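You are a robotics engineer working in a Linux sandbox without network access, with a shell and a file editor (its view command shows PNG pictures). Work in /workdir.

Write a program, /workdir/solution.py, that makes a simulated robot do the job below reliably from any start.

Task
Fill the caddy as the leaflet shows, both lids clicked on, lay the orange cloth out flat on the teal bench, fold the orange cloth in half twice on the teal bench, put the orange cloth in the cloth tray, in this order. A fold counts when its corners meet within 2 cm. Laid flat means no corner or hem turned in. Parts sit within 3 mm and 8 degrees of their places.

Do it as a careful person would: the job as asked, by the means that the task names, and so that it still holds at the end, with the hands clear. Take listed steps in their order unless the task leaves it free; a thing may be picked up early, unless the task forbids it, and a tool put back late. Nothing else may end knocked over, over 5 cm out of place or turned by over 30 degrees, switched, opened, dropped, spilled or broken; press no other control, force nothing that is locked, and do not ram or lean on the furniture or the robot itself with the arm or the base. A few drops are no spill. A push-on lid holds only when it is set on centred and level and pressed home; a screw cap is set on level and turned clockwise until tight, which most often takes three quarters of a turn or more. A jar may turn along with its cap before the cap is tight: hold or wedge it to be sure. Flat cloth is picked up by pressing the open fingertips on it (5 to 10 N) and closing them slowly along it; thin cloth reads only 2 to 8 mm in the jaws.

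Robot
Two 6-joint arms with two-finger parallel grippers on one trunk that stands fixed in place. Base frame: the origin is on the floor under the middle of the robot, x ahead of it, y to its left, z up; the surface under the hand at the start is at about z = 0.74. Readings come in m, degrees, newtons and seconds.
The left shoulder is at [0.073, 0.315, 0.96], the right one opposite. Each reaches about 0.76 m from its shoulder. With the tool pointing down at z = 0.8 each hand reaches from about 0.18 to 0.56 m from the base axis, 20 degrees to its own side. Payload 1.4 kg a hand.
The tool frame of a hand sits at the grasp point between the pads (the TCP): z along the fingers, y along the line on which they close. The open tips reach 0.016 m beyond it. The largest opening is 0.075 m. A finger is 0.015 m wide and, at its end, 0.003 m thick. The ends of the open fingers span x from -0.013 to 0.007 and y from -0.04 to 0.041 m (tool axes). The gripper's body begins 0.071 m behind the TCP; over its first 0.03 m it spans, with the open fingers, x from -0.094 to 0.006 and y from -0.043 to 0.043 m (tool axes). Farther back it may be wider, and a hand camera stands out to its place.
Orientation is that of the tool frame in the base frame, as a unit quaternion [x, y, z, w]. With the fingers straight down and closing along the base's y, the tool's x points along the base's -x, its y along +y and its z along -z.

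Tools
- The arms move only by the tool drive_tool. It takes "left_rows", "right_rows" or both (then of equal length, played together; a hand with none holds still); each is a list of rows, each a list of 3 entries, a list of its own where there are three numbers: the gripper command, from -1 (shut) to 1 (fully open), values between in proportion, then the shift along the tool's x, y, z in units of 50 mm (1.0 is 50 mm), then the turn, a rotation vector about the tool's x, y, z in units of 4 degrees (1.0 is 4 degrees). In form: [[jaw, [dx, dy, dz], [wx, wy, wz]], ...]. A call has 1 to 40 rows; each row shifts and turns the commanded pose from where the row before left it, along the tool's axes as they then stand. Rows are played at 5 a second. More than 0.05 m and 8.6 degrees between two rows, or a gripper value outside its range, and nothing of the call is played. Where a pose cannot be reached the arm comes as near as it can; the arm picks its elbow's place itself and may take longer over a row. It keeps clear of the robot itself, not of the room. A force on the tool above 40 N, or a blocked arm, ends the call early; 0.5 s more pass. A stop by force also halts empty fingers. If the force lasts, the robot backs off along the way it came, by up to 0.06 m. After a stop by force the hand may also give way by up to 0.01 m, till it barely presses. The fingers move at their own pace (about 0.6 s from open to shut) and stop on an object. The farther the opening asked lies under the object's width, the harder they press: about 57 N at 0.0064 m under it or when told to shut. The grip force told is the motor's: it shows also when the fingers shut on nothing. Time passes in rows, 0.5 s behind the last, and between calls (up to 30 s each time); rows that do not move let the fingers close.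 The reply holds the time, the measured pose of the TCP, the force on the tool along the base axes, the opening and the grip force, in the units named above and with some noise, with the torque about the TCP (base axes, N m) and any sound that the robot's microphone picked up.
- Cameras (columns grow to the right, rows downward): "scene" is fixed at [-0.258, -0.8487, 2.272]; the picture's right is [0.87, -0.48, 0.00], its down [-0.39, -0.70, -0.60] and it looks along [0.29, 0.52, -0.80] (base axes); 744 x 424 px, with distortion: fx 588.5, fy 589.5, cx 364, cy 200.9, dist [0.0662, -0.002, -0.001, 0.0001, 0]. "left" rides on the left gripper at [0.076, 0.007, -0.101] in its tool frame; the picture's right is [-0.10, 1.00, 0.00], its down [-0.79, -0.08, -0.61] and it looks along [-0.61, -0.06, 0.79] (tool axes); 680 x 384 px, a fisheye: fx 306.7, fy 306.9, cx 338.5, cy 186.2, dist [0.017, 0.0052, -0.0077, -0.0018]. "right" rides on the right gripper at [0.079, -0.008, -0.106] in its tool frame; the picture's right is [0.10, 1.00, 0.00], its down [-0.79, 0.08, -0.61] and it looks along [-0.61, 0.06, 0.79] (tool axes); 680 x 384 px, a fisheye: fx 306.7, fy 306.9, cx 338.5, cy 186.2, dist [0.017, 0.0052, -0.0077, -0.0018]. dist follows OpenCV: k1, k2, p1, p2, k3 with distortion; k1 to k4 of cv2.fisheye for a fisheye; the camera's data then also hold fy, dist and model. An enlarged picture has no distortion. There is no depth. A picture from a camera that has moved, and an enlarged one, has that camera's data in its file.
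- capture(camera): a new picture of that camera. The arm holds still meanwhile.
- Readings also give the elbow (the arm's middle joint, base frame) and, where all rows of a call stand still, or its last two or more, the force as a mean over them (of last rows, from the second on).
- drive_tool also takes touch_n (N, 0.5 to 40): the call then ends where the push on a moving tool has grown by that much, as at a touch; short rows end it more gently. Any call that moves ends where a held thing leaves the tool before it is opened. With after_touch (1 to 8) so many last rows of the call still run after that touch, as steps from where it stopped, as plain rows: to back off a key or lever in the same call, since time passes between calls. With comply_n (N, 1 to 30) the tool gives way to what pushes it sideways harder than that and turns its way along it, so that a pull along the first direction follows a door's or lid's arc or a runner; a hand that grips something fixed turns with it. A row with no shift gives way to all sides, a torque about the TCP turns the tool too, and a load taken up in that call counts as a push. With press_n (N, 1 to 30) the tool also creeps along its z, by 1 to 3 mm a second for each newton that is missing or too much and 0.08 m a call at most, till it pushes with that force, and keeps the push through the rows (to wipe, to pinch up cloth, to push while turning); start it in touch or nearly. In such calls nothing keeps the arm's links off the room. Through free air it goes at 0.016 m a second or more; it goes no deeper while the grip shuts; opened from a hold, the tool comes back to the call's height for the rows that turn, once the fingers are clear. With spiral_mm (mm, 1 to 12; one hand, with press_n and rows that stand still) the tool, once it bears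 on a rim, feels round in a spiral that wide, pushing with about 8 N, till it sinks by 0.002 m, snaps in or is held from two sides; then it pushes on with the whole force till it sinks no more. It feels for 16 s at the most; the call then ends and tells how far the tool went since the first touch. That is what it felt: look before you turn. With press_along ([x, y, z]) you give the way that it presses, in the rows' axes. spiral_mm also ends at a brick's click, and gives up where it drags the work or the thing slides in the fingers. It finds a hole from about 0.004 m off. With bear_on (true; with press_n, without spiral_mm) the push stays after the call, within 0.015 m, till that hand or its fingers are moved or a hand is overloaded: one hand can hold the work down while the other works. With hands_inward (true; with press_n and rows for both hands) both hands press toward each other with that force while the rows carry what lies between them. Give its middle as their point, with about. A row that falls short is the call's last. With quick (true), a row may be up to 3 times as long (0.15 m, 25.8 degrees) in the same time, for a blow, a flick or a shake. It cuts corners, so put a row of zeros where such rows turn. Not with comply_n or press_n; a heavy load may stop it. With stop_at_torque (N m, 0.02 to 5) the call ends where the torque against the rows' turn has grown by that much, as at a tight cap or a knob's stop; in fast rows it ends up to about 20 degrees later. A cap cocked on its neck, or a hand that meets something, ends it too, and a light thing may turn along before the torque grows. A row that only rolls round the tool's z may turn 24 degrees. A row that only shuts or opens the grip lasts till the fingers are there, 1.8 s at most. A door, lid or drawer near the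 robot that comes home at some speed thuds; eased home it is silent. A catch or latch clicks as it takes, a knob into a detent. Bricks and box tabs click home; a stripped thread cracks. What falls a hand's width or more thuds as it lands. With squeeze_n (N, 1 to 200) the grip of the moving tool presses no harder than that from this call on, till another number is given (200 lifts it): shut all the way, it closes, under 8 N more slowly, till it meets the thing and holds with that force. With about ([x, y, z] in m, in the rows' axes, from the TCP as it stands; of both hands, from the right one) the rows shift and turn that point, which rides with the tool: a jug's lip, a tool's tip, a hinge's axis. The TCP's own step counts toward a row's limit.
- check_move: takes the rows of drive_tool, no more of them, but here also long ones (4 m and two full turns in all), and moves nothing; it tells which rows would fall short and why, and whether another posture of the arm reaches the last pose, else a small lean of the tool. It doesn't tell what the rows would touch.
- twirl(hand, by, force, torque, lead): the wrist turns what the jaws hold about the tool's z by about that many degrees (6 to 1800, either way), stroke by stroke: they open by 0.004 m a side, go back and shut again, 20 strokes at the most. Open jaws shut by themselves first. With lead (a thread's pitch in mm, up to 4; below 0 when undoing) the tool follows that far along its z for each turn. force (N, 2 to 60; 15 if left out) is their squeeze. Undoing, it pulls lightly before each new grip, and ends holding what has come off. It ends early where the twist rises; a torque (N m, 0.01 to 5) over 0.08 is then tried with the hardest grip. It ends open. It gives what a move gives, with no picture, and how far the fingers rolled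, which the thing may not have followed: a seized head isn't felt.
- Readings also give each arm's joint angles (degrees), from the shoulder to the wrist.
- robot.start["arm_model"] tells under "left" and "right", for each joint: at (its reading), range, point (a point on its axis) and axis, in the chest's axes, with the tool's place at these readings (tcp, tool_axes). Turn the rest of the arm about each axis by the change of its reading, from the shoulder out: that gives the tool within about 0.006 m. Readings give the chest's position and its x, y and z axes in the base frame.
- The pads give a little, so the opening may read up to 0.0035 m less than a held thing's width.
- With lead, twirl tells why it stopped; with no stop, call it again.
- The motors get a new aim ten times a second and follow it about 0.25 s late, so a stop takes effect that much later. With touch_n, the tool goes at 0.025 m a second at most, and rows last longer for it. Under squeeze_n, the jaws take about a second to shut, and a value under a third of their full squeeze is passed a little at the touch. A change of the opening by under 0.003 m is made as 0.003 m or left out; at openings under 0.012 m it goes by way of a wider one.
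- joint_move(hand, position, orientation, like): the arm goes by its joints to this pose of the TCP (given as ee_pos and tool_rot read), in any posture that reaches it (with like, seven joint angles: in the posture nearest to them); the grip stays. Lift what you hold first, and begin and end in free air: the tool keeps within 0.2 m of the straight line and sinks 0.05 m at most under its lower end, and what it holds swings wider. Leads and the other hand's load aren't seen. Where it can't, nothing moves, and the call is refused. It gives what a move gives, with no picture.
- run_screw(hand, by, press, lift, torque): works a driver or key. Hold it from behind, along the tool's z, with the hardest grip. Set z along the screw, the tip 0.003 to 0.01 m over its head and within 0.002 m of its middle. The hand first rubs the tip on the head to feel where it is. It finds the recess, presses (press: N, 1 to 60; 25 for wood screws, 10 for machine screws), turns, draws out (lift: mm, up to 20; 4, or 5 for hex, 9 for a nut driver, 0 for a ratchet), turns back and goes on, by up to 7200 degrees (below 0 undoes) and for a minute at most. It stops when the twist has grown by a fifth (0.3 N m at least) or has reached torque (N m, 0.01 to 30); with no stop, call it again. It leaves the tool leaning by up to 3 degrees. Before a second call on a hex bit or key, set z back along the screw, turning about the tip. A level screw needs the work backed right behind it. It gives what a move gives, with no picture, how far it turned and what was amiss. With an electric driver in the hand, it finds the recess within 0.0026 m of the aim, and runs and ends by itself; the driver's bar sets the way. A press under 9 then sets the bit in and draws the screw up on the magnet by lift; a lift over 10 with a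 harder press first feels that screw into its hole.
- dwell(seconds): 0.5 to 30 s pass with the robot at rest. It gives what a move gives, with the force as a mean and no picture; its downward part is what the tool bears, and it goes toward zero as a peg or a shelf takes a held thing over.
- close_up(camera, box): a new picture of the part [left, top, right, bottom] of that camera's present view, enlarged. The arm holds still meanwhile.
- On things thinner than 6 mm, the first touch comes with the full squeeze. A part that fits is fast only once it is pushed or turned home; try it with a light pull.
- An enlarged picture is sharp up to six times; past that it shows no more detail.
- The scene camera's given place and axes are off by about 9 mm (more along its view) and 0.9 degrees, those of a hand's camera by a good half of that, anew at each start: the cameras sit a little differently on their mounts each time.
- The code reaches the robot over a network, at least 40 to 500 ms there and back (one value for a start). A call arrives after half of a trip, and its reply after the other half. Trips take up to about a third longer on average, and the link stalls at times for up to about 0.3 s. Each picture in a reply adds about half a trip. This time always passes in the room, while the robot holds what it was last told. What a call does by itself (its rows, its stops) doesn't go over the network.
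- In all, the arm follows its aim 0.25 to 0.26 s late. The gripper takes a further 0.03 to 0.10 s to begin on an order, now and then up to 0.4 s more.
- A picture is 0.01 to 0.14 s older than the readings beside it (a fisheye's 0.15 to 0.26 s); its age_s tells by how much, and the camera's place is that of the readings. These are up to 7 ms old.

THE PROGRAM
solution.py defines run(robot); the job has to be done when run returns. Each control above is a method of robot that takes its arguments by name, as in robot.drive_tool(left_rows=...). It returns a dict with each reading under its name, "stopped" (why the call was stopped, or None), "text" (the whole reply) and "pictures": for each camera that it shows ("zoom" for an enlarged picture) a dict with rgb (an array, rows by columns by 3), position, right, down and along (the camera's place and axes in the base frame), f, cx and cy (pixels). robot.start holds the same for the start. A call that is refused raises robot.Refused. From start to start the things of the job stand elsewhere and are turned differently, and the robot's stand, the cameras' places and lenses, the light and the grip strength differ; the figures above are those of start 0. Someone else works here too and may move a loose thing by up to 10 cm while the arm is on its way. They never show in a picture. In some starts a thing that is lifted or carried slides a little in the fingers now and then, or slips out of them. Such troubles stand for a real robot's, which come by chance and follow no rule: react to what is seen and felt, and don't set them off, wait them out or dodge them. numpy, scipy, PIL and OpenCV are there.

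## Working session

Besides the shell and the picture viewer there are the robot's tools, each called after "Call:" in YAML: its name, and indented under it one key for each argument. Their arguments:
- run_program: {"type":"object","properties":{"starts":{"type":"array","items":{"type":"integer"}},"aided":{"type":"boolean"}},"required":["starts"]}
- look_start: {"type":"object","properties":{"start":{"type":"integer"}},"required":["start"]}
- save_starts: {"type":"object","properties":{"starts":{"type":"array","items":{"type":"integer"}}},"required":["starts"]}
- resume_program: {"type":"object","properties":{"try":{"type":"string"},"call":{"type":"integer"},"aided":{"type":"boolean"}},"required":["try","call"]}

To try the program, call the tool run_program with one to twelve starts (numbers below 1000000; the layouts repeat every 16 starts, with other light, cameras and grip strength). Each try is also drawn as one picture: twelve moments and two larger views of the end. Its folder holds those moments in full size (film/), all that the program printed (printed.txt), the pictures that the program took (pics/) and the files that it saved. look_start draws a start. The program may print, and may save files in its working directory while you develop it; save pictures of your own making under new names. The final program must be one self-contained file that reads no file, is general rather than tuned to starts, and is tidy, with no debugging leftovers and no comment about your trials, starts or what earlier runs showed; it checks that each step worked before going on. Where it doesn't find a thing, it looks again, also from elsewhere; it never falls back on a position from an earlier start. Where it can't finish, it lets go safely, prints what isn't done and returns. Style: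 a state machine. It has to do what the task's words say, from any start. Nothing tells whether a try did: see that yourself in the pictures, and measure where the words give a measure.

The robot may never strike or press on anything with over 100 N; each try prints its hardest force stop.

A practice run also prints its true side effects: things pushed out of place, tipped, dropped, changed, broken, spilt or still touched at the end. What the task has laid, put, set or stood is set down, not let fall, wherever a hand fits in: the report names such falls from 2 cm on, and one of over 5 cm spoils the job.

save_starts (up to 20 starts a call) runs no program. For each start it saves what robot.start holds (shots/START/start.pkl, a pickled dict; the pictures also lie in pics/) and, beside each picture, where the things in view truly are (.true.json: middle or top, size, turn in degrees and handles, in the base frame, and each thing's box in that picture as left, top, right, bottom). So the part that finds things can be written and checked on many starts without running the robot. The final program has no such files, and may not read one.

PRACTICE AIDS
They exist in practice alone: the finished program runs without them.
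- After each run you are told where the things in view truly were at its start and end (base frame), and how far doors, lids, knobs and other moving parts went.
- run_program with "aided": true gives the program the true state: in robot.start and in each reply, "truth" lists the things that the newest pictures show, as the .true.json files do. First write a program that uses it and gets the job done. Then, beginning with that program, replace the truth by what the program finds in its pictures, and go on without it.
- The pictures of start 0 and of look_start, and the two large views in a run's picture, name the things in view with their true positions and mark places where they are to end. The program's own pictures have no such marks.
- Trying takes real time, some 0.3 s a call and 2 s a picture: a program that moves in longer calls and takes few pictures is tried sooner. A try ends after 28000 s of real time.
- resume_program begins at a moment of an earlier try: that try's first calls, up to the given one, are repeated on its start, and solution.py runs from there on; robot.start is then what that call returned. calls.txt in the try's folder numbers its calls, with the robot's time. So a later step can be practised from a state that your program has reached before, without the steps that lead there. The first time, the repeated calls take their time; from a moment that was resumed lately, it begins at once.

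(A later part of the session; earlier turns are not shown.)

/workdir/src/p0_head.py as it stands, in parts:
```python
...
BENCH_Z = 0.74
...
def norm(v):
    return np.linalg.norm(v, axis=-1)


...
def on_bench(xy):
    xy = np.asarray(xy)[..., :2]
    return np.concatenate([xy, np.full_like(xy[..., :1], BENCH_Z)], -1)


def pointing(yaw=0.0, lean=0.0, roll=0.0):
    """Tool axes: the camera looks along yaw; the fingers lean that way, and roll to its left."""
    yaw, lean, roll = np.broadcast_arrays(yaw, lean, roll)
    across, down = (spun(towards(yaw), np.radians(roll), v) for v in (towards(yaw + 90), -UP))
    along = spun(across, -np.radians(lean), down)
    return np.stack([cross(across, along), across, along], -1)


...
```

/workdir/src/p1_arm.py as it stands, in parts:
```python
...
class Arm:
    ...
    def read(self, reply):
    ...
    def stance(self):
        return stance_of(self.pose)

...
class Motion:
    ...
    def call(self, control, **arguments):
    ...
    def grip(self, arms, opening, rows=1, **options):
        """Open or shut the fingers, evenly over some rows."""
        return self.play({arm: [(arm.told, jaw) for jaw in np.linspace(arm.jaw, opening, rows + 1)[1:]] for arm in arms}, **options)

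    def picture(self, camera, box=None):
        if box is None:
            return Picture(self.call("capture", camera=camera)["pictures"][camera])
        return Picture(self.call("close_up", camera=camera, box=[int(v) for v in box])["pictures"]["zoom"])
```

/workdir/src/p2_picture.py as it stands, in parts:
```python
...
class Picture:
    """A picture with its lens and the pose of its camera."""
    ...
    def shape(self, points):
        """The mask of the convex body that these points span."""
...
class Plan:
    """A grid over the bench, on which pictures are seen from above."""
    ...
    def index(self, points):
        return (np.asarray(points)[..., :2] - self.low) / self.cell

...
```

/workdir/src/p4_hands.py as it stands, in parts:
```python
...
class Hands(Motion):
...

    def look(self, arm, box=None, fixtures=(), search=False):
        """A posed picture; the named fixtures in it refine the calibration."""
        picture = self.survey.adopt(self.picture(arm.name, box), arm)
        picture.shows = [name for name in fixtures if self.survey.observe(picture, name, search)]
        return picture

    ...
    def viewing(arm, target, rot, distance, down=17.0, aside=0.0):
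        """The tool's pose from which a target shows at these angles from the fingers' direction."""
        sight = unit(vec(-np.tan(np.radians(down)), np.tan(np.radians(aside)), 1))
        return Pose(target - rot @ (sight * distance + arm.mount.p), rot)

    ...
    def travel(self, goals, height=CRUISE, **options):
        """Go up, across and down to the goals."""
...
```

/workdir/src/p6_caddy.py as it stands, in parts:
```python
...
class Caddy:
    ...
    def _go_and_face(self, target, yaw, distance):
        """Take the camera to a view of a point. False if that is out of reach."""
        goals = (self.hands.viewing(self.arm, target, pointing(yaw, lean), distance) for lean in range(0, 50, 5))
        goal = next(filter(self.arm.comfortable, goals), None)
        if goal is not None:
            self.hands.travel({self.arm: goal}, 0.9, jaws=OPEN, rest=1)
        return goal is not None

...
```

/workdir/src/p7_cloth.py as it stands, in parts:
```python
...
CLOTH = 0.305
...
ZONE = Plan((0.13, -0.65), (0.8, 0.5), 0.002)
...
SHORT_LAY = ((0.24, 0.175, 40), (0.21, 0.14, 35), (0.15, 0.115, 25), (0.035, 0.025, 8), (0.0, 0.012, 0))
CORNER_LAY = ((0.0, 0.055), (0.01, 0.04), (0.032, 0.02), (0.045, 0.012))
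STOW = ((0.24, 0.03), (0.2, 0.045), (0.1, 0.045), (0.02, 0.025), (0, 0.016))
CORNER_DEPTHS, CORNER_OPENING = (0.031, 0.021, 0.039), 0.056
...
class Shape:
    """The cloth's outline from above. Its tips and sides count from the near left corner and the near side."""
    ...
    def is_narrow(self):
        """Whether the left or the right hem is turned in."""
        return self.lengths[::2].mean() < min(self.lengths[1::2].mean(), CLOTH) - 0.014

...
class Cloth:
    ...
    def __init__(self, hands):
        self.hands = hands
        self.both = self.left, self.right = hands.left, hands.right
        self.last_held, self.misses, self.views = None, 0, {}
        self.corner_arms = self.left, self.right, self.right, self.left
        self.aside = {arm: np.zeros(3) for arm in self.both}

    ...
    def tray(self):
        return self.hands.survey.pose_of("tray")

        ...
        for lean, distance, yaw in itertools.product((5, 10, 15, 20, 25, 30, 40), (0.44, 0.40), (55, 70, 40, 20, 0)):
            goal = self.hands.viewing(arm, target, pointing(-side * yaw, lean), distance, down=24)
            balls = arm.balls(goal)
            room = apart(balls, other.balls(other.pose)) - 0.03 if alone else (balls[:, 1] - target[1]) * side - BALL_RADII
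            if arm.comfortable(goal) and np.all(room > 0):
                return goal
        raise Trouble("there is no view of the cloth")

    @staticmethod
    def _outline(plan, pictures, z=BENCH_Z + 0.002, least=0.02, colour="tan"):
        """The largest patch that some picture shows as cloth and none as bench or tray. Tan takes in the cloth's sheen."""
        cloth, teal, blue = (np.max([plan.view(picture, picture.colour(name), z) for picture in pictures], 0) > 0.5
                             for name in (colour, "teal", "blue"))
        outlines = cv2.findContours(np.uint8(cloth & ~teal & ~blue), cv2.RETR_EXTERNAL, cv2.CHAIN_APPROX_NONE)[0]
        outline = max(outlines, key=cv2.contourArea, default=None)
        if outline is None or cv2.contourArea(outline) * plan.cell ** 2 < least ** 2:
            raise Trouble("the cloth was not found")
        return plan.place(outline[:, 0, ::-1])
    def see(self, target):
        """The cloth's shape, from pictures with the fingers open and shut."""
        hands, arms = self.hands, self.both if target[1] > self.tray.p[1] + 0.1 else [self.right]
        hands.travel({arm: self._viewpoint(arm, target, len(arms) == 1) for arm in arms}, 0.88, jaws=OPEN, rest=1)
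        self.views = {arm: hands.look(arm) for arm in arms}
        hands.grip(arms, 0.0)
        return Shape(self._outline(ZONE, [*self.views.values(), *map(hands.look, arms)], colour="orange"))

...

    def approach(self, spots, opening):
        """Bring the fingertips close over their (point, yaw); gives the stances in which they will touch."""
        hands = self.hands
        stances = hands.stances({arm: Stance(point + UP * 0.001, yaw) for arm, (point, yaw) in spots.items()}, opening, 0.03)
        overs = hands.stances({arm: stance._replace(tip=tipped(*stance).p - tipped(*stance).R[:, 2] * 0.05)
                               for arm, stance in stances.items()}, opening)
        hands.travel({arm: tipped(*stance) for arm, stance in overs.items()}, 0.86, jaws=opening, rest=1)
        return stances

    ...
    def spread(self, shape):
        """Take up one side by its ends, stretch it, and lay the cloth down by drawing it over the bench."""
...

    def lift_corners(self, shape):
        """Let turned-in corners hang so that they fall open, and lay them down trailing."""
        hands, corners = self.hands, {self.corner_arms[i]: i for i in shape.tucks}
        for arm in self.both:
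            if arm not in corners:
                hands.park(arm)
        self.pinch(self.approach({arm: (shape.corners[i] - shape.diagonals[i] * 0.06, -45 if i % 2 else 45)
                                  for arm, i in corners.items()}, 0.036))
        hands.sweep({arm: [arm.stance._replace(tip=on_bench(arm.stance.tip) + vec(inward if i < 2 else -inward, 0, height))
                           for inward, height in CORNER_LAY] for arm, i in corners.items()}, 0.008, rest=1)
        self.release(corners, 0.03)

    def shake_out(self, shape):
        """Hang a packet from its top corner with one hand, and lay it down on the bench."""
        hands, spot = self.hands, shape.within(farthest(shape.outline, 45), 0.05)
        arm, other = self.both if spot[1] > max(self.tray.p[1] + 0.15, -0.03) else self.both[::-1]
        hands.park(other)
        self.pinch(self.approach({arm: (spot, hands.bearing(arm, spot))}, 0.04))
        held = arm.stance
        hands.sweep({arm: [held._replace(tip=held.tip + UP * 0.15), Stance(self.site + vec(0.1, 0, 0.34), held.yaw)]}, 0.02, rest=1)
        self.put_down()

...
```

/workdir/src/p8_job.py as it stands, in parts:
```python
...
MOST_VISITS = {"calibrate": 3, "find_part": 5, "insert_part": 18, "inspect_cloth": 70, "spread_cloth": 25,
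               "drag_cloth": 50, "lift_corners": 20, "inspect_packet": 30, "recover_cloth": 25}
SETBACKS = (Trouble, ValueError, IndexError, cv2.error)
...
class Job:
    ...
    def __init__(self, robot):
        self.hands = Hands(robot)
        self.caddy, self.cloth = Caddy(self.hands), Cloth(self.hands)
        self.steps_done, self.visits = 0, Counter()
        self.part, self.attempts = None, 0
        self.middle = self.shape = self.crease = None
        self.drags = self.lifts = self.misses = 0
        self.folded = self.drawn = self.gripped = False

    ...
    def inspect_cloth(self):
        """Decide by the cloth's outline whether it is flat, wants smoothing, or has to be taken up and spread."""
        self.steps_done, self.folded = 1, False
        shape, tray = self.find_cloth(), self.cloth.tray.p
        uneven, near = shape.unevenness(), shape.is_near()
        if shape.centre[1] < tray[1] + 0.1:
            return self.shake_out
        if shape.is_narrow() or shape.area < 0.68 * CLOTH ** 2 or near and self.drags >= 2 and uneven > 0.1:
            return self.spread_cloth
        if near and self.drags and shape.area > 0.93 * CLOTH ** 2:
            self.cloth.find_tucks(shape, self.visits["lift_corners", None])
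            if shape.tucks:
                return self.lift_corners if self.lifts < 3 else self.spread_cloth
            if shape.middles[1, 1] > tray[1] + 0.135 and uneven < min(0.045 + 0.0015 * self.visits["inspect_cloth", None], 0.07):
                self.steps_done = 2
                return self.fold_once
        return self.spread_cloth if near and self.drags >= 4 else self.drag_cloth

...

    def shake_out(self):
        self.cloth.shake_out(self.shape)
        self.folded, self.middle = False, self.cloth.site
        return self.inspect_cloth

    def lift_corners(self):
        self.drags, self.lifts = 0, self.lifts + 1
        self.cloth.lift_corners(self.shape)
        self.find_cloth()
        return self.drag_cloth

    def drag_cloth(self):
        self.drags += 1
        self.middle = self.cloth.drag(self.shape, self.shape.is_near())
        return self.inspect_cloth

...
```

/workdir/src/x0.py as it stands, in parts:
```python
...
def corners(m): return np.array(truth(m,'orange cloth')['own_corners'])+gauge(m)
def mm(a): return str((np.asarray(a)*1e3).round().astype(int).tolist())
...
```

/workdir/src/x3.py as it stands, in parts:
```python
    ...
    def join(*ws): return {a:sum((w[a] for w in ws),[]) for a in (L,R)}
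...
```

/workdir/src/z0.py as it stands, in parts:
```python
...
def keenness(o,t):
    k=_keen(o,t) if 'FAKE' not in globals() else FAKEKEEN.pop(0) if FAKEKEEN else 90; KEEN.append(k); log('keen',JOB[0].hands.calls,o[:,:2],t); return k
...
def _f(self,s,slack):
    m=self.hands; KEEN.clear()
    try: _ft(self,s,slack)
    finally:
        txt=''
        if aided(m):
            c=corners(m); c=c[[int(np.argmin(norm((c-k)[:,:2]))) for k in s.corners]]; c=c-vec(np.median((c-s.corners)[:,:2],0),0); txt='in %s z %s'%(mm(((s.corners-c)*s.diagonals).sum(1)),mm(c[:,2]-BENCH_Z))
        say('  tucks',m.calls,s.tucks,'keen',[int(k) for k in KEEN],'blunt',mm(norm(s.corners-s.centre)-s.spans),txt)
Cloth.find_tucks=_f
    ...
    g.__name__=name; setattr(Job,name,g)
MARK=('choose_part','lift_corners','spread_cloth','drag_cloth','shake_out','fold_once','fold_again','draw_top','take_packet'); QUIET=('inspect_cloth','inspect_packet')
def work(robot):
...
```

View /workdir/v/a.png

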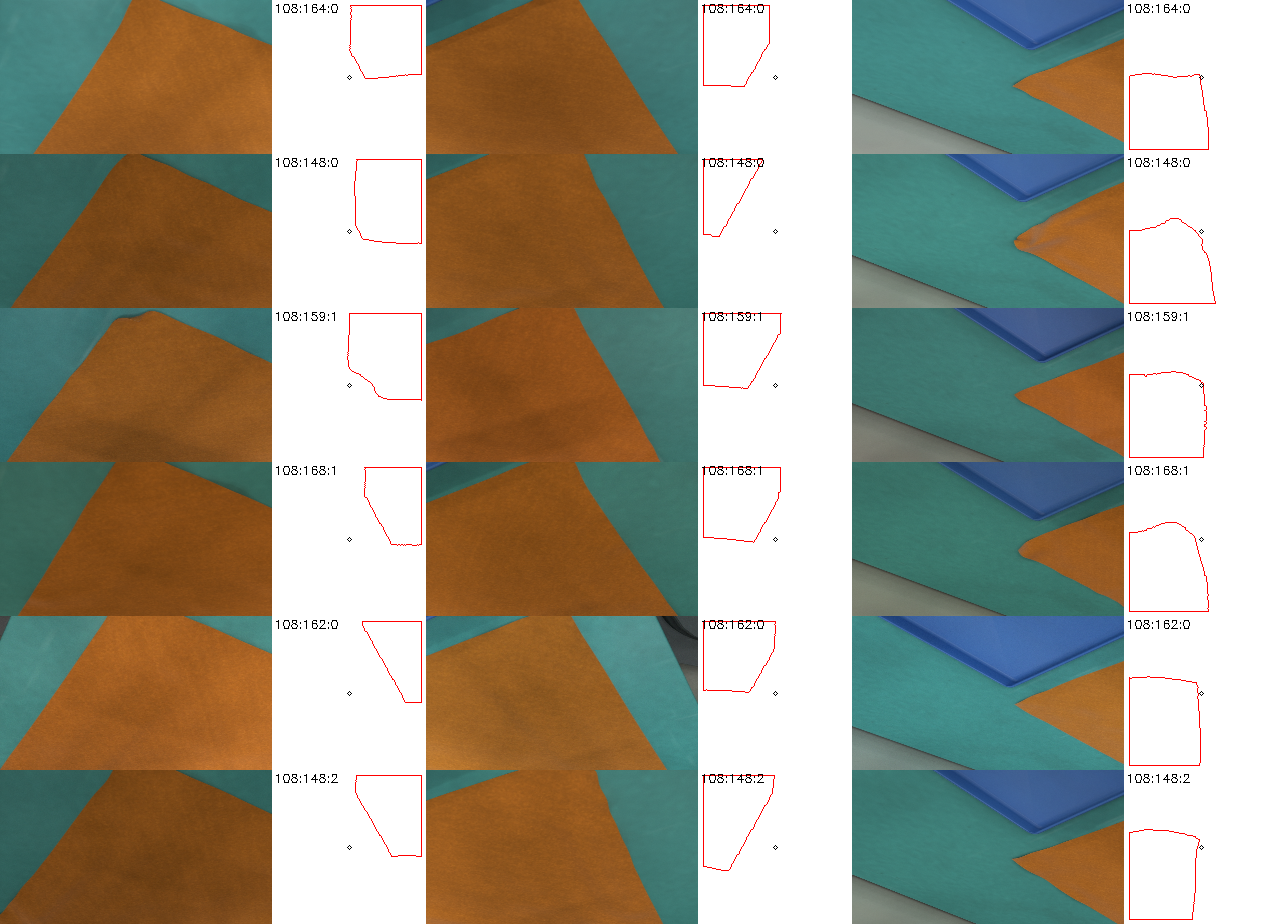

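```bash
cd /workdir/src; python3 - <<'E'
def sub(f,*pairs):
    s=open(f).read()
    for a,b in pairs:
        assert s.count(a)==1,(f,a,s.count(a))
        s=s.replace(a,b)
    open(f,'w').write(s)
s=open('p7_cloth.py').read()
cut=lambda s,a,b:s[s.index(a):s.index(b)]
sub('p7_cloth.py',
(cut(s,'    def lift_corners(self, shape):','    def shake_out(self, shape):'),''),
(cut(s,'CORNER_LAY = ','STOW = ('),''),
('''        self.last_held, self.misses, self.views = None, 0, {}
        self.corner_arms = self.left, self.right, self.right, self.left
''','''        self.last_held, self.misses = None, 0
'''),
(cut(s,'        self.views = {arm','    def approach(self'),'''        pictures = [hands.look(arm) for arm in arms]
        hands.grip(arms, 0.0)
        return Shape(self._outline(ZONE, pictures + [hands.look(arm) for arm in arms], colour="orange"))

    def find_tucks(self, shape, slack):
        """Note the corners that are turned in: they fall short of where their hems meet, or are blunt from close above."""
        hands = self.hands
        shape.tucks = list(np.flatnonzero(norm(shape.corners - shape.centre) - shape.spans > 0.0125 + 0.001 * slack))
        for pair in (0, 1), (3, 2):
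            if shape.tucks:
                break
            tips = dict(zip(self.both, shape.tips[list(pair)]))
            goals = {arm: hands.facing(arm, tip, 0.5 * hands.bearing(arm, tip), 0.26) for arm, tip in tips.items()}
            hands.travel({arm: goal for arm, goal in goals.items() if goal is not None}, 0.88, rest=1)
            for i, (arm, tip) in zip(pair, tips.items()):
                if goals[arm] is not None:
                    outline = self._outline(Plan(tip[:2] - 0.045, tip[:2] + 0.045, 0.0006), [hands.look(arm)], least=0.01)
                    if keenness(on_bench(outline), tip) > 119 + 3 * slack:
                        shape.tucks.append(i)

'''))
s=open('p8_job.py').read()
sub('p8_job.py',
(cut(s,'        if shape.is_narrow() or shape.area','    def shake_out(self):'),'''        placed = near and shape.middles[1, 1] > tray[1] + 0.135
        if near and self.drags and shape.area > 0.93 * CLOTH ** 2:
            self.cloth.find_tucks(shape, self.tucked)
            if placed and not shape.tucks and uneven < min(0.045 + 0.0015 * self.visits["inspect_cloth", None], 0.07):
                self.steps_done = 2
                return self.fold_once
        stuck = shape.is_narrow() or near and (self.drags >= 4 or self.drags >= 2 and uneven > 0.1)
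        return self.spread_cloth if stuck or shape.area < 0.68 * CLOTH ** 2 else self.drag_cloth

    def spread_cloth(self):
        self.tucked += bool(self.shape.tucks)
        self.middle, self.drags = self.cloth.spread(self.shape), 0
        return self.inspect_cloth

'''),
(cut(s,'    def lift_corners(self):','    def drag_cloth(self):'),''),
('self.drags = self.lifts = self.misses = 0','self.drags = self.tucked = self.misses = 0'),
('"drag_cloth": 50, "lift_corners": 20, ','"drag_cloth": 50, '))
sub('p6_caddy.py',
('''        goals = (self.hands.viewing(self.arm, target, pointing(yaw, lean), distance) for lean in range(0, 50, 5))
        goal = next(filter(self.arm.comfortable, goals), None)
''','''        goal = self.hands.facing(self.arm, target, yaw, distance)
'''))
sub('p4_hands.py',
('''    @staticmethod
    def bearing(arm, point):''','''    def facing(self, arm, target, yaw, distance):
        """The steepest view of a point that is in easy reach, or None."""
        goals = (self.viewing(arm, target, pointing(yaw, lean), distance) for lean in range(0, 50, 5))
        return next(filter(arm.comfortable, goals), None)

    @staticmethod
    def bearing(arm, point):'''),
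('def look(self, arm, box=None, fixtures=(), search=False):','def look(self, arm, fixtures=(), search=False):'),
('self.picture(arm.name, box)','self.picture(arm.name)'))
s=open('p1_arm.py').read()
sub('p1_arm.py',(s[s.index('    def picture(self, camera, box=None):'):],'''    def picture(self, camera):
        return Picture(self.call("capture", camera=camera)["pictures"][camera])
'''))
sub('z0.py',("'lift_corners',",""),("CAP=290","CAP=285"),
("""            c=corners(m); c=c[[int(np.argmin""","""            txt0=' '.join('%.0f/%.0f'%a.stance[1:3] for a in self.both); c=corners(m); c=c[[int(np.argmin"""),
("mm(c[:,2]-BENCH_Z))","mm(c[:,2]-BENCH_Z))+' '+txt0"),
("""s.tucks,'keen'""","""[int(t) for t in s.tucks],'keen0132'"""))
E
grep -n "zoom\|fisheye" p[0-9]*.py | cut -c1-150; R= ./build.sh dbg.py x0.py z0.py; cd ../dev; for xy in .54,0 .54,.2 ; do (KE='[90,90,130,90]' S='[(.09,.11,10)]+[(.152,.152)]*5+[(.076,.076)]*20' XY=$xy G="TROU|EXC|calls|done|check|tucks|UNRE" W=150 bash dry.sh 0 | tr '|' '\n' > /tmp/d$xy.txt &) ; done; sleep 1; while pgrep -f fake.py >/dev/null; do sleep 1; done; cat /tmp/d.54,0.txt; grep -E "TROU|EXC|calls|tucks" /tmp/d.54,.2.txt
```

```text
p2_picture.py:20:        self.fisheye = data.get("model") == "fisheye"
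p2_picture.py:23:        self.zoom = self.focal[0] / 307
p2_picture.py:31:        if self.fisheye:
p2_picture.py:43:        if self.fisheye:
p2_picture.py:51:        if not self.fisheye:
p2_picture.py:90:        points = points[to_local(self.pose, points)[:, 2] > (-0.02 if self.fisheye else 0.005)]
p3_survey.py:167:            found = [picture.edges(contrast, placed(pose, outline), reach * picture.zoom, 1.5)]
p3_survey.py:170:                found.append(picture.edges(green, placed(pose, rims), reach * picture.zoom, 1.0))
p3_survey.py:171:            misses = np.hstack([edges.misses for edges in found]) / picture.zoom
p3_survey.py:172:            slopes = np.vstack([self._slopes(picture, edges, name, state) for edges in found]) / picture.zoom
p5_parts.py:79:        found = [picture.edges(picture.tints, placed(pose, outline), reach * picture.zoom, 2.0)
p5_parts.py:81:        zooms = np.hstack([[picture.zoom] * len(edges.misses) for picture, edges in zip(pictures, found)])
p5_parts.py:82:        misses = np.hstack([edges.misses for edges in found]) / zooms
p5_parts.py:84:                            for edges in found]) / zooms[:, None]
== 0
The job is done. 
 calls 279 t 469 
 checkpoint 30 choose_part t=66 
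 checkpoint 38 spread_cloth t=6 
 checkpoint 61 drag_cloth t=58 
 checkpoint 75 drag_cloth t=82 
   tucks 96 [3] keen0132 [90, 90, 130, 90] blunt [0, 0, 0, 0] in [95, 107, 134, 161] z [3, 1, 1, 1] -13/20 3/15 
 checkpoint 96 drag_cloth t=110 
 checkpoint 110 drag_cloth t=133 
   tucks 131 [] keen0132 [90, 90, 90, 90] blunt [0, 0, 0, 0] in [95, 107, 134, 161] z [3, 1, 1, 1] -13/20 3/15 
 checkpoint 131 fold_once t=161 
 checkpoint 142 fold_again t=192 
 checkpoint 164 draw_top t=251 
 checkpoint 195 take_packet t=284 
 TROUBLE take_packet 206 Trouble('not all layers are in the fingers') take_packet  
 checkpoint 216 take_packet t=321 
 TROUBLE take_packet 227 Trouble('not all layers are in the fingers') take_packet  
 checkpoint 237 take_packet t=358 
 TROUBLE take_packet 248 Trouble('not all layers are in the fingers') take_packet  
 checkpoint 258 take_packet t=395 
 checkpoint 277 draw_top t=435 
 
 calls 281 t 486 
   tucks 97 [3] keen0132 [90, 90, 130, 90] blunt [0, 0, 0, 0] in [95, 107, 134, 161] z [3, 1, 1, 1] -2/10 13/20 
   tucks 132 [] keen0132 [90, 90, 90, 90] blunt [0, 0, 0, 0] in [95, 107, 134, 161] z [3, 1, 1, 1] -2/10 13/20 
 TROUBLE take_packet 210 Trouble('not all layers are in the fingers') take_packet  
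 TROUBLE take_packet 231 Trouble('not all layers are in the fingers') take_packet  
 TROUBLE take_packet 252 Trouble('not all layers are in the fingers') take_packet  
```

Call:
run_program:
  starts: [210,226,242,196,212,228,200,216,232,207,223,239]
  aided: true

```text
start 210: the program ran to its end; ended at 801 s after 324 calls; force stops 0; side effects: none; picture: runs/109_start210/film.png
truly, at the start (base frame, m): blue pump dispenser middle [0.413, 0.322, 0.777], turned -68.0 degrees; white swab tube middle [0.389, 0.248, 0.779], turned -22.0 degrees; yellow cleaner dropper middle [0.452, 0.469, 0.785], turned -152.0 degrees; red dust blower middle [0.48, 0.157, 0.79], turned -32.0 degrees; steel dispenser lid middle [0.352, 0.42, 0.747], turned -159.0 degrees; green tube lid middle [0.309, 0.345, 0.747], turned 142.0 degrees; orange cloth middle [0.433, -0.058, 0.758], its own corners [[0.456, -0.034, 0.741], [0.484, -0.102, 0.741], [0.317, -0.062, 0.741], [0.383, 0.083, 0.742]], 31% lying open; teal bench top [0.54, 0.05, 0.74], turned -90.0 degrees; cloth tray top [0.435, -0.35, 0.744], turned -90.0 degrees; cleaning caddy middle [0.535, 0.31, 0.753], turned -90.0 degrees; cloth tray middle [0.435, -0.35, 0.752], turned -90.0 degrees; leaflet middle [0.71, 0.327, 0.873], turned -91.0 degrees
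truly, at the end (base frame, m): blue pump dispenser middle [0.413, 0.322, 0.777], turned -68.0 degrees; white swab tube middle [0.389, 0.248, 0.779], turned -22.0 degrees; yellow cleaner dropper middle [0.452, 0.469, 0.785], turned -152.0 degrees; red dust blower middle [0.531, 0.182, 0.761], turned -62.0 degrees; steel dispenser lid middle [0.352, 0.42, 0.747], turned -159.0 degrees; green tube lid middle [0.309, 0.345, 0.747], turned 142.0 degrees; orange cloth middle [0.442, -0.359, 0.747], its own corners [[0.509, -0.276, 0.749], [0.506, -0.282, 0.749], [0.515, -0.282, 0.745], [0.515, -0.28, 0.746]], 26% lying open; teal bench top [0.54, 0.05, 0.74], turned -90.0 degrees; cloth tray top [0.435, -0.35, 0.744], turned -90.0 degrees; cloth tray middle [0.435, -0.35, 0.752], turned -90.0 degrees; cleaning caddy middle [0.535, 0.31, 0.753], turned -90.0 degrees
spread_cloth: the cloth is not in the fingers
The job is done.

start 226: the program ran to its end; ended at 810 s after 413 calls; force stops 0; side effects: none; picture: runs/109_start226/film.png
truly, at the start (base frame, m): blue pump dispenser middle [0.413, 0.322, 0.777], turned -68.0 degrees; white swab tube middle [0.389, 0.248, 0.779], turned -22.0 degrees; yellow cleaner dropper middle [0.452, 0.469, 0.785], turned -152.0 degrees; red dust blower middle [0.48, 0.157, 0.79], turned -32.0 degrees; steel dispenser lid middle [0.352, 0.42, 0.747], turned -159.0 degrees; green tube lid middle [0.309, 0.345, 0.747], turned 142.0 degrees; orange cloth middle [0.433, -0.058, 0.758], its own corners [[0.456, -0.034, 0.741], [0.484, -0.102, 0.741], [0.317, -0.062, 0.741], [0.383, 0.083, 0.742]], 31% lying open; teal bench top [0.54, 0.05, 0.74], turned -90.0 degrees; cloth tray top [0.435, -0.35, 0.744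], turned -90.0 degrees; cleaning caddy middle [0.535, 0.31, 0.753], turned -90.0 degrees; cloth tray middle [0.435, -0.35, 0.752], turned -90.0 degrees; leaflet middle [0.71, 0.327, 0.873], turned -91.0 degrees
truly, at the end (base frame, m): blue pump dispenser middle [0.413, 0.322, 0.777], turned -68.0 degrees; white swab tube middle [0.389, 0.248, 0.779], turned -22.0 degrees; yellow cleaner dropper middle [0.452, 0.469, 0.785], turned -152.0 degrees; red dust blower middle [0.48, 0.157, 0.79], turned -32.0 degrees; steel dispenser lid middle [0.352, 0.42, 0.747], turned -159.0 degrees; green tube lid middle [0.309, 0.345, 0.747], turned 142.0 degrees; orange cloth middle [0.432, -0.363, 0.748], its own corners [[0.501, -0.277, 0.746], [0.476, -0.272, 0.745], [0.51, -0.298, 0.745], [0.509, -0.293, 0.746]], 27% lying open; teal bench top [0.54, 0.05, 0.74], turned -90.0 degrees; cloth tray top [0.435, -0.35, 0.744], turned -90.0 degrees; cloth tray middle [0.435, -0.35, 0.752], turned -90.0 degrees; cleaning caddy middle [0.535, 0.31, 0.753], turned -90.0 degrees
fold_once: the cloth has bunched at the fingers
The job is done.

start 242: the program ran to its end; ended at 783 s after 399 calls; force stops 0; side effects: none; picture: runs/109_start242/film.png
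truly, at the start (base frame, m): blue pump dispenser middle [0.413, 0.322, 0.777], turned -68.0 degrees; white swab tube middle [0.389, 0.248, 0.779], turned -22.0 degrees; yellow cleaner dropper middle [0.452, 0.469, 0.785], turned -152.0 degrees; red dust blower middle [0.48, 0.157, 0.79], turned -32.0 degrees; steel dispenser lid middle [0.352, 0.42, 0.747], turned -159.0 degrees; green tube lid middle [0.309, 0.345, 0.747], turned 142.0 degrees; orange cloth middle [0.433, -0.058, 0.758], its own corners [[0.456, -0.034, 0.741], [0.484, -0.102, 0.741], [0.317, -0.062, 0.741], [0.383, 0.083, 0.742]], 31% lying open; teal bench top [0.54, 0.05, 0.74], turned -90.0 degrees; cloth tray top [0.435, -0.35, 0.744], turned -90.0 degrees; cloth tray middle [0.435, -0.35, 0.752], turned -90.0 degrees; cleaning caddy middle [0.535, 0.31, 0.753], turned -90.0 degrees
truly, at the end (base frame, m): blue pump dispenser middle [0.413, 0.322, 0.777], turned -68.0 degrees; white swab tube middle [0.389, 0.248, 0.779], turned -22.0 degrees; yellow cleaner dropper middle [0.452, 0.469, 0.785], turned -152.0 degrees; red dust blower middle [0.485, 0.192, 0.762], turned 169.0 degrees; steel dispenser lid middle [0.352, 0.42, 0.747], turned -159.0 degrees; green tube lid middle [0.309, 0.345, 0.747], turned 142.0 degrees; orange cloth middle [0.439, -0.352, 0.747], its own corners [[0.511, -0.277, 0.752], [0.508, -0.278, 0.752], [0.507, -0.279, 0.753], [0.514, -0.277, 0.753]], 27% lying open; teal bench top [0.54, 0.05, 0.74], turned -90.0 degrees; cloth tray top [0.435, -0.35, 0.744], turned -90.0 degrees; cloth tray middle [0.435, -0.35, 0.752], turned -90.0 degrees; cleaning caddy middle [0.535, 0.31, 0.753], turned -90.0 degrees
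spread_cloth: the cloth is not in the fingers
fold_once: the cloth has bunched at the fingers
The job is done.

start 196: the program ran to its end; ended at 557 s after 302 calls; force stops 0; side effects: none; picture: runs/109_start196/film.png
truly, at the start (base frame, m): blue pump dispenser middle [0.353, 0.221, 0.777], turned -99.0 degrees; white swab tube middle [0.337, 0.405, 0.779], turned -62.0 degrees; yellow cleaner dropper middle [0.336, 0.497, 0.785], turned -129.0 degrees; red dust blower middle [0.235, 0.38, 0.79], turned -4.0 degrees; steel dispenser lid middle [0.251, 0.295, 0.747], turned -146.0 degrees; green tube lid middle [0.488, 0.452, 0.747], turned 153.0 degrees; orange cloth middle [0.409, -0.073, 0.757], its own corners [[0.433, -0.067, 0.741], [0.447, -0.13, 0.74], [0.293, -0.056, 0.741], [0.367, 0.072, 0.742]], 31% lying open; teal bench top [0.49, 0.05, 0.74], turned -90.0 degrees; cloth tray top [0.385, -0.35, 0.744], turned -90.0 degrees; cleaning caddy middle [0.485, 0.31, 0.753], turned -90.0 degrees; cloth tray middle [0.385, -0.35, 0.752], turned -90.0 degrees; leaflet middle [0.649, 0.372, 0.873], turned -93.0 degrees
truly, at the end (base frame, m): blue pump dispenser middle [0.353, 0.221, 0.777], turned -99.0 degrees; white swab tube middle [0.337, 0.405, 0.779], turned -62.0 degrees; yellow cleaner dropper middle [0.336, 0.497, 0.785], turned -129.0 degrees; red dust blower middle [0.235, 0.38, 0.79], turned -4.0 degrees; steel dispenser lid middle [0.251, 0.295, 0.747], turned -146.0 degrees; green tube lid middle [0.488, 0.452, 0.747], turned 153.0 degrees; orange cloth middle [0.383, -0.344, 0.747], its own corners [[0.456, -0.267, 0.754], [0.459, -0.284, 0.751], [0.456, -0.263, 0.745], [0.454, -0.267, 0.752]],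 27% lying open; teal bench top [0.49, 0.05, 0.74], turned -90.0 degrees; cloth tray top [0.385, -0.35, 0.744], turned -90.0 degrees; cloth tray middle [0.385, -0.35, 0.752], turned -90.0 degrees; cleaning caddy middle [0.485, 0.31, 0.753], turned -90.0 degrees; leaflet middle [0.649, 0.376, 0.873], turned -93.0 degrees
take_packet: not all layers are in the fingers
The job is done.

start 212: the program ran to its end; ended at 582 s after 267 calls; force stops 0; side effects: none; picture: runs/109_start212/film.png
truly, at the start (base frame, m): blue pump dispenser middle [0.353, 0.221, 0.777], turned -99.0 degrees; white swab tube middle [0.337, 0.405, 0.779], turned -62.0 degrees; yellow cleaner dropper middle [0.336, 0.497, 0.785], turned -129.0 degrees; red dust blower middle [0.235, 0.38, 0.79], turned -4.0 degrees; steel dispenser lid middle [0.251, 0.295, 0.747], turned -146.0 degrees; green tube lid middle [0.488, 0.452, 0.747], turned 153.0 degrees; orange cloth middle [0.409, -0.073, 0.757], its own corners [[0.433, -0.067, 0.741], [0.447, -0.13, 0.74], [0.293, -0.056, 0.741], [0.367, 0.072, 0.742]], 31% lying open; teal bench top [0.49, 0.05, 0.74], turned -90.0 degrees; cloth tray top [0.385, -0.35, 0.744], turned -90.0 degrees; cleaning caddy middle [0.485, 0.31, 0.753], turned -90.0 degrees; leaflet middle [0.649, 0.372, 0.873], turned -93.0 degrees; cloth tray middle [0.385, -0.35, 0.752], turned -90.0 degrees
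truly, at the end (base frame, m): blue pump dispenser middle [0.353, 0.221, 0.777], turned -99.0 degrees; white swab tube middle [0.337, 0.405, 0.779], turned -62.0 degrees; yellow cleaner dropper middle [0.336, 0.497, 0.785], turned -129.0 degrees; red dust blower middle [0.235, 0.38, 0.79], turned -4.0 degrees; steel dispenser lid middle [0.251, 0.295, 0.747], turned -146.0 degrees; green tube lid middle [0.488, 0.452, 0.747], turned 153.0 degrees; orange cloth middle [0.387, -0.356, 0.746], its own corners [[0.455, -0.275, 0.745], [0.452, -0.276, 0.746], [0.453, -0.274, 0.746], [0.455, -0.281, 0.754]], 26% lying open; teal bench top [0.49, 0.05, 0.74], turned -90.0 degrees; cloth tray top [0.385, -0.35, 0.744], turned -90.0 degrees; cloth tray middle [0.385, -0.35, 0.752], turned -90.0 degrees; cleaning caddy middle [0.485, 0.31, 0.753], turned -90.0 degrees; leaflet middle [0.649, 0.372, 0.873], turned -93.0 degrees
take_packet: not all layers are in the fingers
The job is done.

start 228: the program ran to its end; ended at 752 s after 363 calls; force stops 0; side effects: none; picture: runs/109_start228/film.png
truly, at the start (base frame, m): blue pump dispenser middle [0.353, 0.221, 0.777], turned -99.0 degrees; white swab tube middle [0.337, 0.405, 0.779], turned -62.0 degrees; yellow cleaner dropper middle [0.336, 0.497, 0.785], turned -129.0 degrees; red dust blower middle [0.235, 0.38, 0.79], turned -4.0 degrees; steel dispenser lid middle [0.251, 0.295, 0.747], turned -146.0 degrees; green tube lid middle [0.488, 0.452, 0.747], turned 153.0 degrees; orange cloth middle [0.409, -0.073, 0.757], its own corners [[0.433, -0.067, 0.741], [0.447, -0.13, 0.74], [0.293, -0.056, 0.741], [0.367, 0.072, 0.742]], 31% lying open; teal bench top [0.49, 0.05, 0.74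], turned -90.0 degrees; cloth tray top [0.385, -0.35, 0.744], turned -90.0 degrees; cleaning caddy middle [0.485, 0.31, 0.753], turned -90.0 degrees; cloth tray middle [0.385, -0.35, 0.752], turned -90.0 degrees
truly, at the end (base frame, m): blue pump dispenser middle [0.353, 0.221, 0.777], turned -99.0 degrees; white swab tube middle [0.337, 0.405, 0.779], turned -62.0 degrees; yellow cleaner dropper middle [0.336, 0.497, 0.785], turned -129.0 degrees; red dust blower middle [0.235, 0.38, 0.79], turned -4.0 degrees; steel dispenser lid middle [0.251, 0.295, 0.747], turned -146.0 degrees; green tube lid middle [0.488, 0.452, 0.747], turned 153.0 degrees; orange cloth middle [0.388, -0.352, 0.747], its own corners [[0.464, -0.28, 0.747], [0.46, -0.279, 0.748], [0.467, -0.281, 0.745], [0.467, -0.277, 0.745]], 27% lying open; teal bench top [0.49, 0.05, 0.74], turned -90.0 degrees; cloth tray top [0.385, -0.35, 0.744], turned -90.0 degrees; cloth tray middle [0.385, -0.35, 0.752], turned -90.0 degrees; cleaning caddy middle [0.485, 0.31, 0.753], turned -90.0 degrees; leaflet middle [0.649, 0.372, 0.873], turned -93.0 degrees
fold_once: the cloth has bunched at the fingers
The job is done.

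start 200: the program ran to its end; ended at 660 s after 290 calls; force stops 0; side effects: none; picture: runs/109_start200/film.png
truly, at the start (base frame, m): blue pump dispenser middle [0.388, 0.235, 0.777], turned -68.0 degrees; white swab tube middle [0.254, 0.307, 0.779], turned 134.0 degrees; yellow cleaner dropper middle [0.346, 0.366, 0.785], turned -122.0 degrees; red dust blower middle [0.467, 0.152, 0.79], turned 127.0 degrees; steel dispenser lid middle [0.299, 0.154, 0.747], turned 71.0 degrees; green tube lid middle [0.482, 0.479, 0.747], turned 112.0 degrees; orange cloth middle [0.379, -0.032, 0.758], its own corners [[0.409, -0.001, 0.741], [0.431, -0.084, 0.74], [0.26, -0.059, 0.741], [0.309, 0.101, 0.743]], 31% lying open; teal bench top [0.49, 0.05, 0.74], turned -90.0 degrees; cloth tray top [0.385, -0.35, 0.744], turned -90.0 degrees; cleaning caddy middle [0.485, 0.31, 0.753], turned -90.0 degrees; leaflet middle [0.674, 0.42, 0.873], turned -92.0 degrees; cloth tray middle [0.385, -0.35, 0.752], turned -90.0 degrees
truly, at the end (base frame, m): blue pump dispenser middle [0.388, 0.235, 0.777], turned -68.0 degrees; white swab tube middle [0.254, 0.307, 0.779], turned 134.0 degrees; yellow cleaner dropper middle [0.346, 0.366, 0.785], turned -122.0 degrees; red dust blower middle [0.467, 0.152, 0.79], turned 127.0 degrees; steel dispenser lid middle [0.294, 0.162, 0.747], turned 56.0 degrees; orange cloth middle [0.428, -0.015, 0.741], its own corners [[0.266, -0.162, 0.746], [0.28, 0.146, 0.741], [0.588, 0.136, 0.741], [0.572, -0.164, 0.741]], 99% lying open; teal bench top [0.49, 0.05, 0.74], turned -90.0 degrees; cloth tray top [0.385, -0.35, 0.744], turned -90.0 degrees; cleaning caddy middle [0.485, 0.31, 0.753], turned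 -90.0 degrees; cloth tray middle [0.385, -0.35, 0.752], turned -90.0 degrees; leaflet middle [0.674, 0.42, 0.873], turned -92.0 degrees
drag_cloth: the left hand finds no room at [0.577 0.114 0.741]
drag_cloth: the left hand finds no room at [0.574 0.113 0.741]

start 216: the program ran to its end; ended at 762 s after 291 calls; force stops 0; side effects: none; picture: runs/109_start216/film.png
truly, at the start (base frame, m): blue pump dispenser middle [0.388, 0.235, 0.777], turned -68.0 degrees; white swab tube middle [0.254, 0.307, 0.779], turned 134.0 degrees; yellow cleaner dropper middle [0.346, 0.366, 0.785], turned -122.0 degrees; red dust blower middle [0.467, 0.152, 0.79], turned 127.0 degrees; steel dispenser lid middle [0.299, 0.154, 0.747], turned 71.0 degrees; green tube lid middle [0.482, 0.479, 0.747], turned 112.0 degrees; orange cloth middle [0.379, -0.032, 0.758], its own corners [[0.409, -0.001, 0.741], [0.431, -0.084, 0.74], [0.26, -0.059, 0.741], [0.309, 0.101, 0.743]], 31% lying open; teal bench top [0.49, 0.05, 0.74], turned -90.0 degrees; cloth tray top [0.385, -0.35, 0.744], turned -90.0 degrees; cleaning caddy middle [0.485, 0.31, 0.753], turned -90.0 degrees; leaflet middle [0.674, 0.42, 0.873], turned -92.0 degrees; cloth tray middle [0.385, -0.35, 0.752], turned -90.0 degrees
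truly, at the end (base frame, m): blue pump dispenser middle [0.388, 0.235, 0.777], turned -68.0 degrees; white swab tube middle [0.254, 0.307, 0.779], turned 134.0 degrees; yellow cleaner dropper middle [0.346, 0.366, 0.785], turned -122.0 degrees; red dust blower middle [0.467, 0.152, 0.79], turned 127.0 degrees; steel dispenser lid middle [0.299, 0.154, 0.747], turned 71.0 degrees; green tube lid middle [0.482, 0.479, 0.747], turned 112.0 degrees; orange cloth middle [0.469, -0.037, 0.742], its own corners [[0.582, 0.102, 0.741], [0.351, 0.102, 0.754], [0.317, -0.186, 0.748], [0.629, -0.183, 0.741]], 88% lying open; teal bench top [0.49, 0.05, 0.74], turned -90.0 degrees; cloth tray top [0.385, -0.35, 0.744], turned -90.0 degrees; cloth tray middle [0.385, -0.35, 0.752], turned -90.0 degrees; cleaning caddy middle [0.485, 0.31, 0.753], turned -90.0 degrees
spread_cloth: the cloth is not in the fingers

start 232: the program ran to its end; ended at 577 s after 286 calls; force stops 0; side effects: none; picture: runs/109_start232/film.png
truly, at the start (base frame, m): blue pump dispenser middle [0.388, 0.235, 0.777], turned -68.0 degrees; white swab tube middle [0.254, 0.307, 0.779], turned 134.0 degrees; yellow cleaner dropper middle [0.346, 0.366, 0.785], turned -122.0 degrees; red dust blower middle [0.467, 0.152, 0.79], turned 127.0 degrees; steel dispenser lid middle [0.299, 0.154, 0.747], turned 71.0 degrees; green tube lid middle [0.482, 0.479, 0.747], turned 112.0 degrees; orange cloth middle [0.379, -0.032, 0.758], its own corners [[0.409, -0.001, 0.741], [0.431, -0.084, 0.74], [0.26, -0.059, 0.741], [0.309, 0.101, 0.743]], 31% lying open; teal bench top [0.49, 0.05, 0.74], turned -90.0 degrees; cloth tray top [0.385, -0.35, 0.744], turned -90.0 degrees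; cleaning caddy middle [0.485, 0.31, 0.753], turned -90.0 degrees; cloth tray middle [0.385, -0.35, 0.752], turned -90.0 degrees; leaflet middle [0.674, 0.42, 0.873], turned -92.0 degrees
truly, at the end (base frame, m): blue pump dispenser middle [0.388, 0.235, 0.777], turned -68.0 degrees; white swab tube middle [0.254, 0.307, 0.779], turned 134.0 degrees; yellow cleaner dropper middle [0.346, 0.366, 0.785], turned -122.0 degrees; red dust blower middle [0.569, 0.148, 0.761], turned -124.0 degrees; steel dispenser lid middle [0.347, 0.195, 0.747], turned 72.0 degrees; green tube lid middle [0.482, 0.479, 0.747], turned 112.0 degrees; orange cloth middle [0.475, -0.044, 0.741], its own corners [[0.635, 0.111, 0.749], [0.629, -0.202, 0.741], [0.319, -0.196, 0.741], [0.328, 0.109, 0.753]], 100% lying open; teal bench top [0.49, 0.05, 0.74], turned -90.0 degrees; cloth tray top [0.385, -0.35, 0.744], turned -90.0 degrees; cleaning caddy middle [0.485, 0.31, 0.753], turned -90.0 degrees; cloth tray middle [0.385, -0.35, 0.752], turned -90.0 degrees; leaflet middle [0.674, 0.42, 0.873], turned -92.0 degrees
spread_cloth: the cloth is not in the fingers

start 207: the program ran to its end; ended at 597 s after 312 calls; force stops 0; side effects: none; picture: runs/109_start207/film.png
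truly, at the start (base frame, m): blue pump dispenser middle [0.392, 0.356, 0.777], turned -26.0 degrees; white swab tube middle [0.351, 0.418, 0.779], turned 91.0 degrees; yellow cleaner dropper middle [0.483, 0.571, 0.785], turned 5.0 degrees; red dust blower middle [0.448, 0.204, 0.79], turned -113.0 degrees; steel dispenser lid middle [0.279, 0.338, 0.747], turned -62.0 degrees; green tube lid middle [0.328, 0.493, 0.747], turned 177.0 degrees; orange cloth middle [0.458, -0.008, 0.756], its own corners [[0.499, 0.055, 0.741], [0.535, -0.02, 0.741], [0.359, -0.071, 0.741], [0.341, 0.103, 0.743]], 34% lying open; teal bench top [0.49, 0.1, 0.74], turned -90.0 degrees; cloth tray top [0.385, -0.3, 0.744], turned -90.0 degrees; cleaning caddy middle [0.485, 0.36, 0.753], turned -90.0 degrees; cloth tray middle [0.385, -0.3, 0.752], turned -90.0 degrees; leaflet middle [0.68, 0.434, 0.873], turned -91.0 degrees
truly, at the end (base frame, m): blue pump dispenser middle [0.392, 0.356, 0.777], turned -26.0 degrees; white swab tube middle [0.351, 0.418, 0.779], turned 91.0 degrees; yellow cleaner dropper middle [0.483, 0.571, 0.785], turned 5.0 degrees; red dust blower middle [0.448, 0.204, 0.79], turned -113.0 degrees; steel dispenser lid middle [0.279, 0.338, 0.747], turned -62.0 degrees; green tube lid middle [0.328, 0.493, 0.747], turned 177.0 degrees; orange cloth middle [0.381, -0.306, 0.747], its own corners [[0.453, -0.225, 0.745], [0.452, -0.24, 0.749], [0.455, -0.232, 0.751], [0.456, -0.229, 0.745]], 27% lying open; teal bench top [0.49, 0.1, 0.74], turned -90.0 degrees; cloth tray top [0.385, -0.3, 0.744], turned -90.0 degrees; cloth tray middle [0.385, -0.3, 0.752], turned -90.0 degrees; cleaning caddy middle [0.485, 0.36, 0.753], turned -90.0 degrees; leaflet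 middle [0.68, 0.434, 0.873], turned -91.0 degrees
fold_once: the cloth has bunched at the fingers
The job is done.

start 223: the program ran to its end; ended at 655 s after 299 calls; force stops 0; side effects: none; picture: runs/109_start223/film.png
truly, at the start (base frame, m): blue pump dispenser middle [0.392, 0.356, 0.777], turned -26.0 degrees; white swab tube middle [0.351, 0.418, 0.779], turned 91.0 degrees; yellow cleaner dropper middle [0.483, 0.571, 0.785], turned 5.0 degrees; red dust blower middle [0.448, 0.204, 0.79], turned -113.0 degrees; steel dispenser lid middle [0.279, 0.338, 0.747], turned -62.0 degrees; green tube lid middle [0.328, 0.493, 0.747], turned 177.0 degrees; orange cloth middle [0.458, -0.008, 0.756], its own corners [[0.499, 0.055, 0.741], [0.535, -0.02, 0.741], [0.359, -0.071, 0.741], [0.341, 0.103, 0.743]], 34% lying open; teal bench top [0.49, 0.1, 0.74], turned -90.0 degrees; cloth tray top [0.385, -0.3, 0.744], turned -90.0 degrees; cleaning caddy middle [0.485, 0.36, 0.753], turned -90.0 degrees; cloth tray middle [0.385, -0.3, 0.752], turned -90.0 degrees
truly, at the end (base frame, m): blue pump dispenser middle [0.392, 0.356, 0.777], turned -26.0 degrees; white swab tube middle [0.351, 0.418, 0.779], turned 91.0 degrees; yellow cleaner dropper middle [0.483, 0.571, 0.785], turned 5.0 degrees; red dust blower middle [0.448, 0.204, 0.79], turned -113.0 degrees; steel dispenser lid middle [0.279, 0.338, 0.747], turned -62.0 degrees; green tube lid middle [0.328, 0.493, 0.747], turned 177.0 degrees; orange cloth middle [0.448, 0.018, 0.742], its own corners [[0.599, -0.142, 0.744], [0.296, -0.125, 0.743], [0.302, 0.15, 0.741], [0.603, 0.164, 0.75]], 93% lying open; teal bench top [0.49, 0.1, 0.74], turned -90.0 degrees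; cloth tray top [0.385, -0.3, 0.744], turned -90.0 degrees; cleaning caddy middle [0.485, 0.36, 0.753], turned -90.0 degrees; cloth tray middle [0.385, -0.3, 0.752], turned -90.0 degrees; leaflet middle [0.68, 0.434, 0.873], turned -91.0 degrees
drag_cloth: the left hand finds no room at [0.564 0.18  0.741]
drag_cloth: the left hand finds no room at [0.565 0.18  0.741]
spread_cloth: the left hand finds no room at [0.562 0.17  0.755]
spread_cloth: the cloth is not in the fingers

start 239: the program ran to its end; ended at 717 s after 373 calls; force stops 0; side effects: none; picture: runs/109_start239/film.png
truly, at the start (base frame, m): blue pump dispenser middle [0.392, 0.356, 0.777], turned -26.0 degrees; white swab tube middle [0.351, 0.418, 0.779], turned 91.0 degrees; yellow cleaner dropper middle [0.483, 0.571, 0.785], turned 5.0 degrees; red dust blower middle [0.448, 0.204, 0.79], turned -113.0 degrees; steel dispenser lid middle [0.279, 0.338, 0.747], turned -62.0 degrees; green tube lid middle [0.328, 0.493, 0.747], turned 177.0 degrees; orange cloth middle [0.458, -0.008, 0.756], its own corners [[0.499, 0.055, 0.741], [0.535, -0.02, 0.741], [0.359, -0.071, 0.741], [0.341, 0.103, 0.743]], 34% lying open; teal bench top [0.49, 0.1, 0.74], turned -90.0 degrees; cloth tray top [0.385, -0.3, 0.744], turned -90.0 degrees; cleaning caddy middle [0.485, 0.36, 0.753], turned -90.0 degrees; cloth tray middle [0.385, -0.3, 0.752], turned -90.0 degrees
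truly, at the end (base frame, m): blue pump dispenser middle [0.392, 0.356, 0.777], turned -26.0 degrees; white swab tube middle [0.351, 0.418, 0.779], turned 91.0 degrees; yellow cleaner dropper middle [0.483, 0.571, 0.785], turned 5.0 degrees; red dust blower middle [0.448, 0.204, 0.79], turned -113.0 degrees; steel dispenser lid middle [0.279, 0.338, 0.747], turned -62.0 degrees; green tube lid middle [0.328, 0.493, 0.747], turned 177.0 degrees; orange cloth middle [0.376, -0.306, 0.748], its own corners [[0.449, -0.226, 0.746], [0.432, -0.23, 0.753], [0.448, -0.235, 0.745], [0.447, -0.227, 0.745]], 26% lying open; teal bench top [0.49, 0.1, 0.74], turned -90.0 degrees; cloth tray top [0.385, -0.3, 0.744], turned -90.0 degrees; cloth tray middle [0.385, -0.3, 0.752], turned -90.0 degrees; cleaning caddy middle [0.485, 0.36, 0.753], turned -90.0 degrees; leaflet middle [0.68, 0.434, 0.873], turned -91.0 degrees
fold_once: the cloth has bunched at the fingers
The job is done.
```

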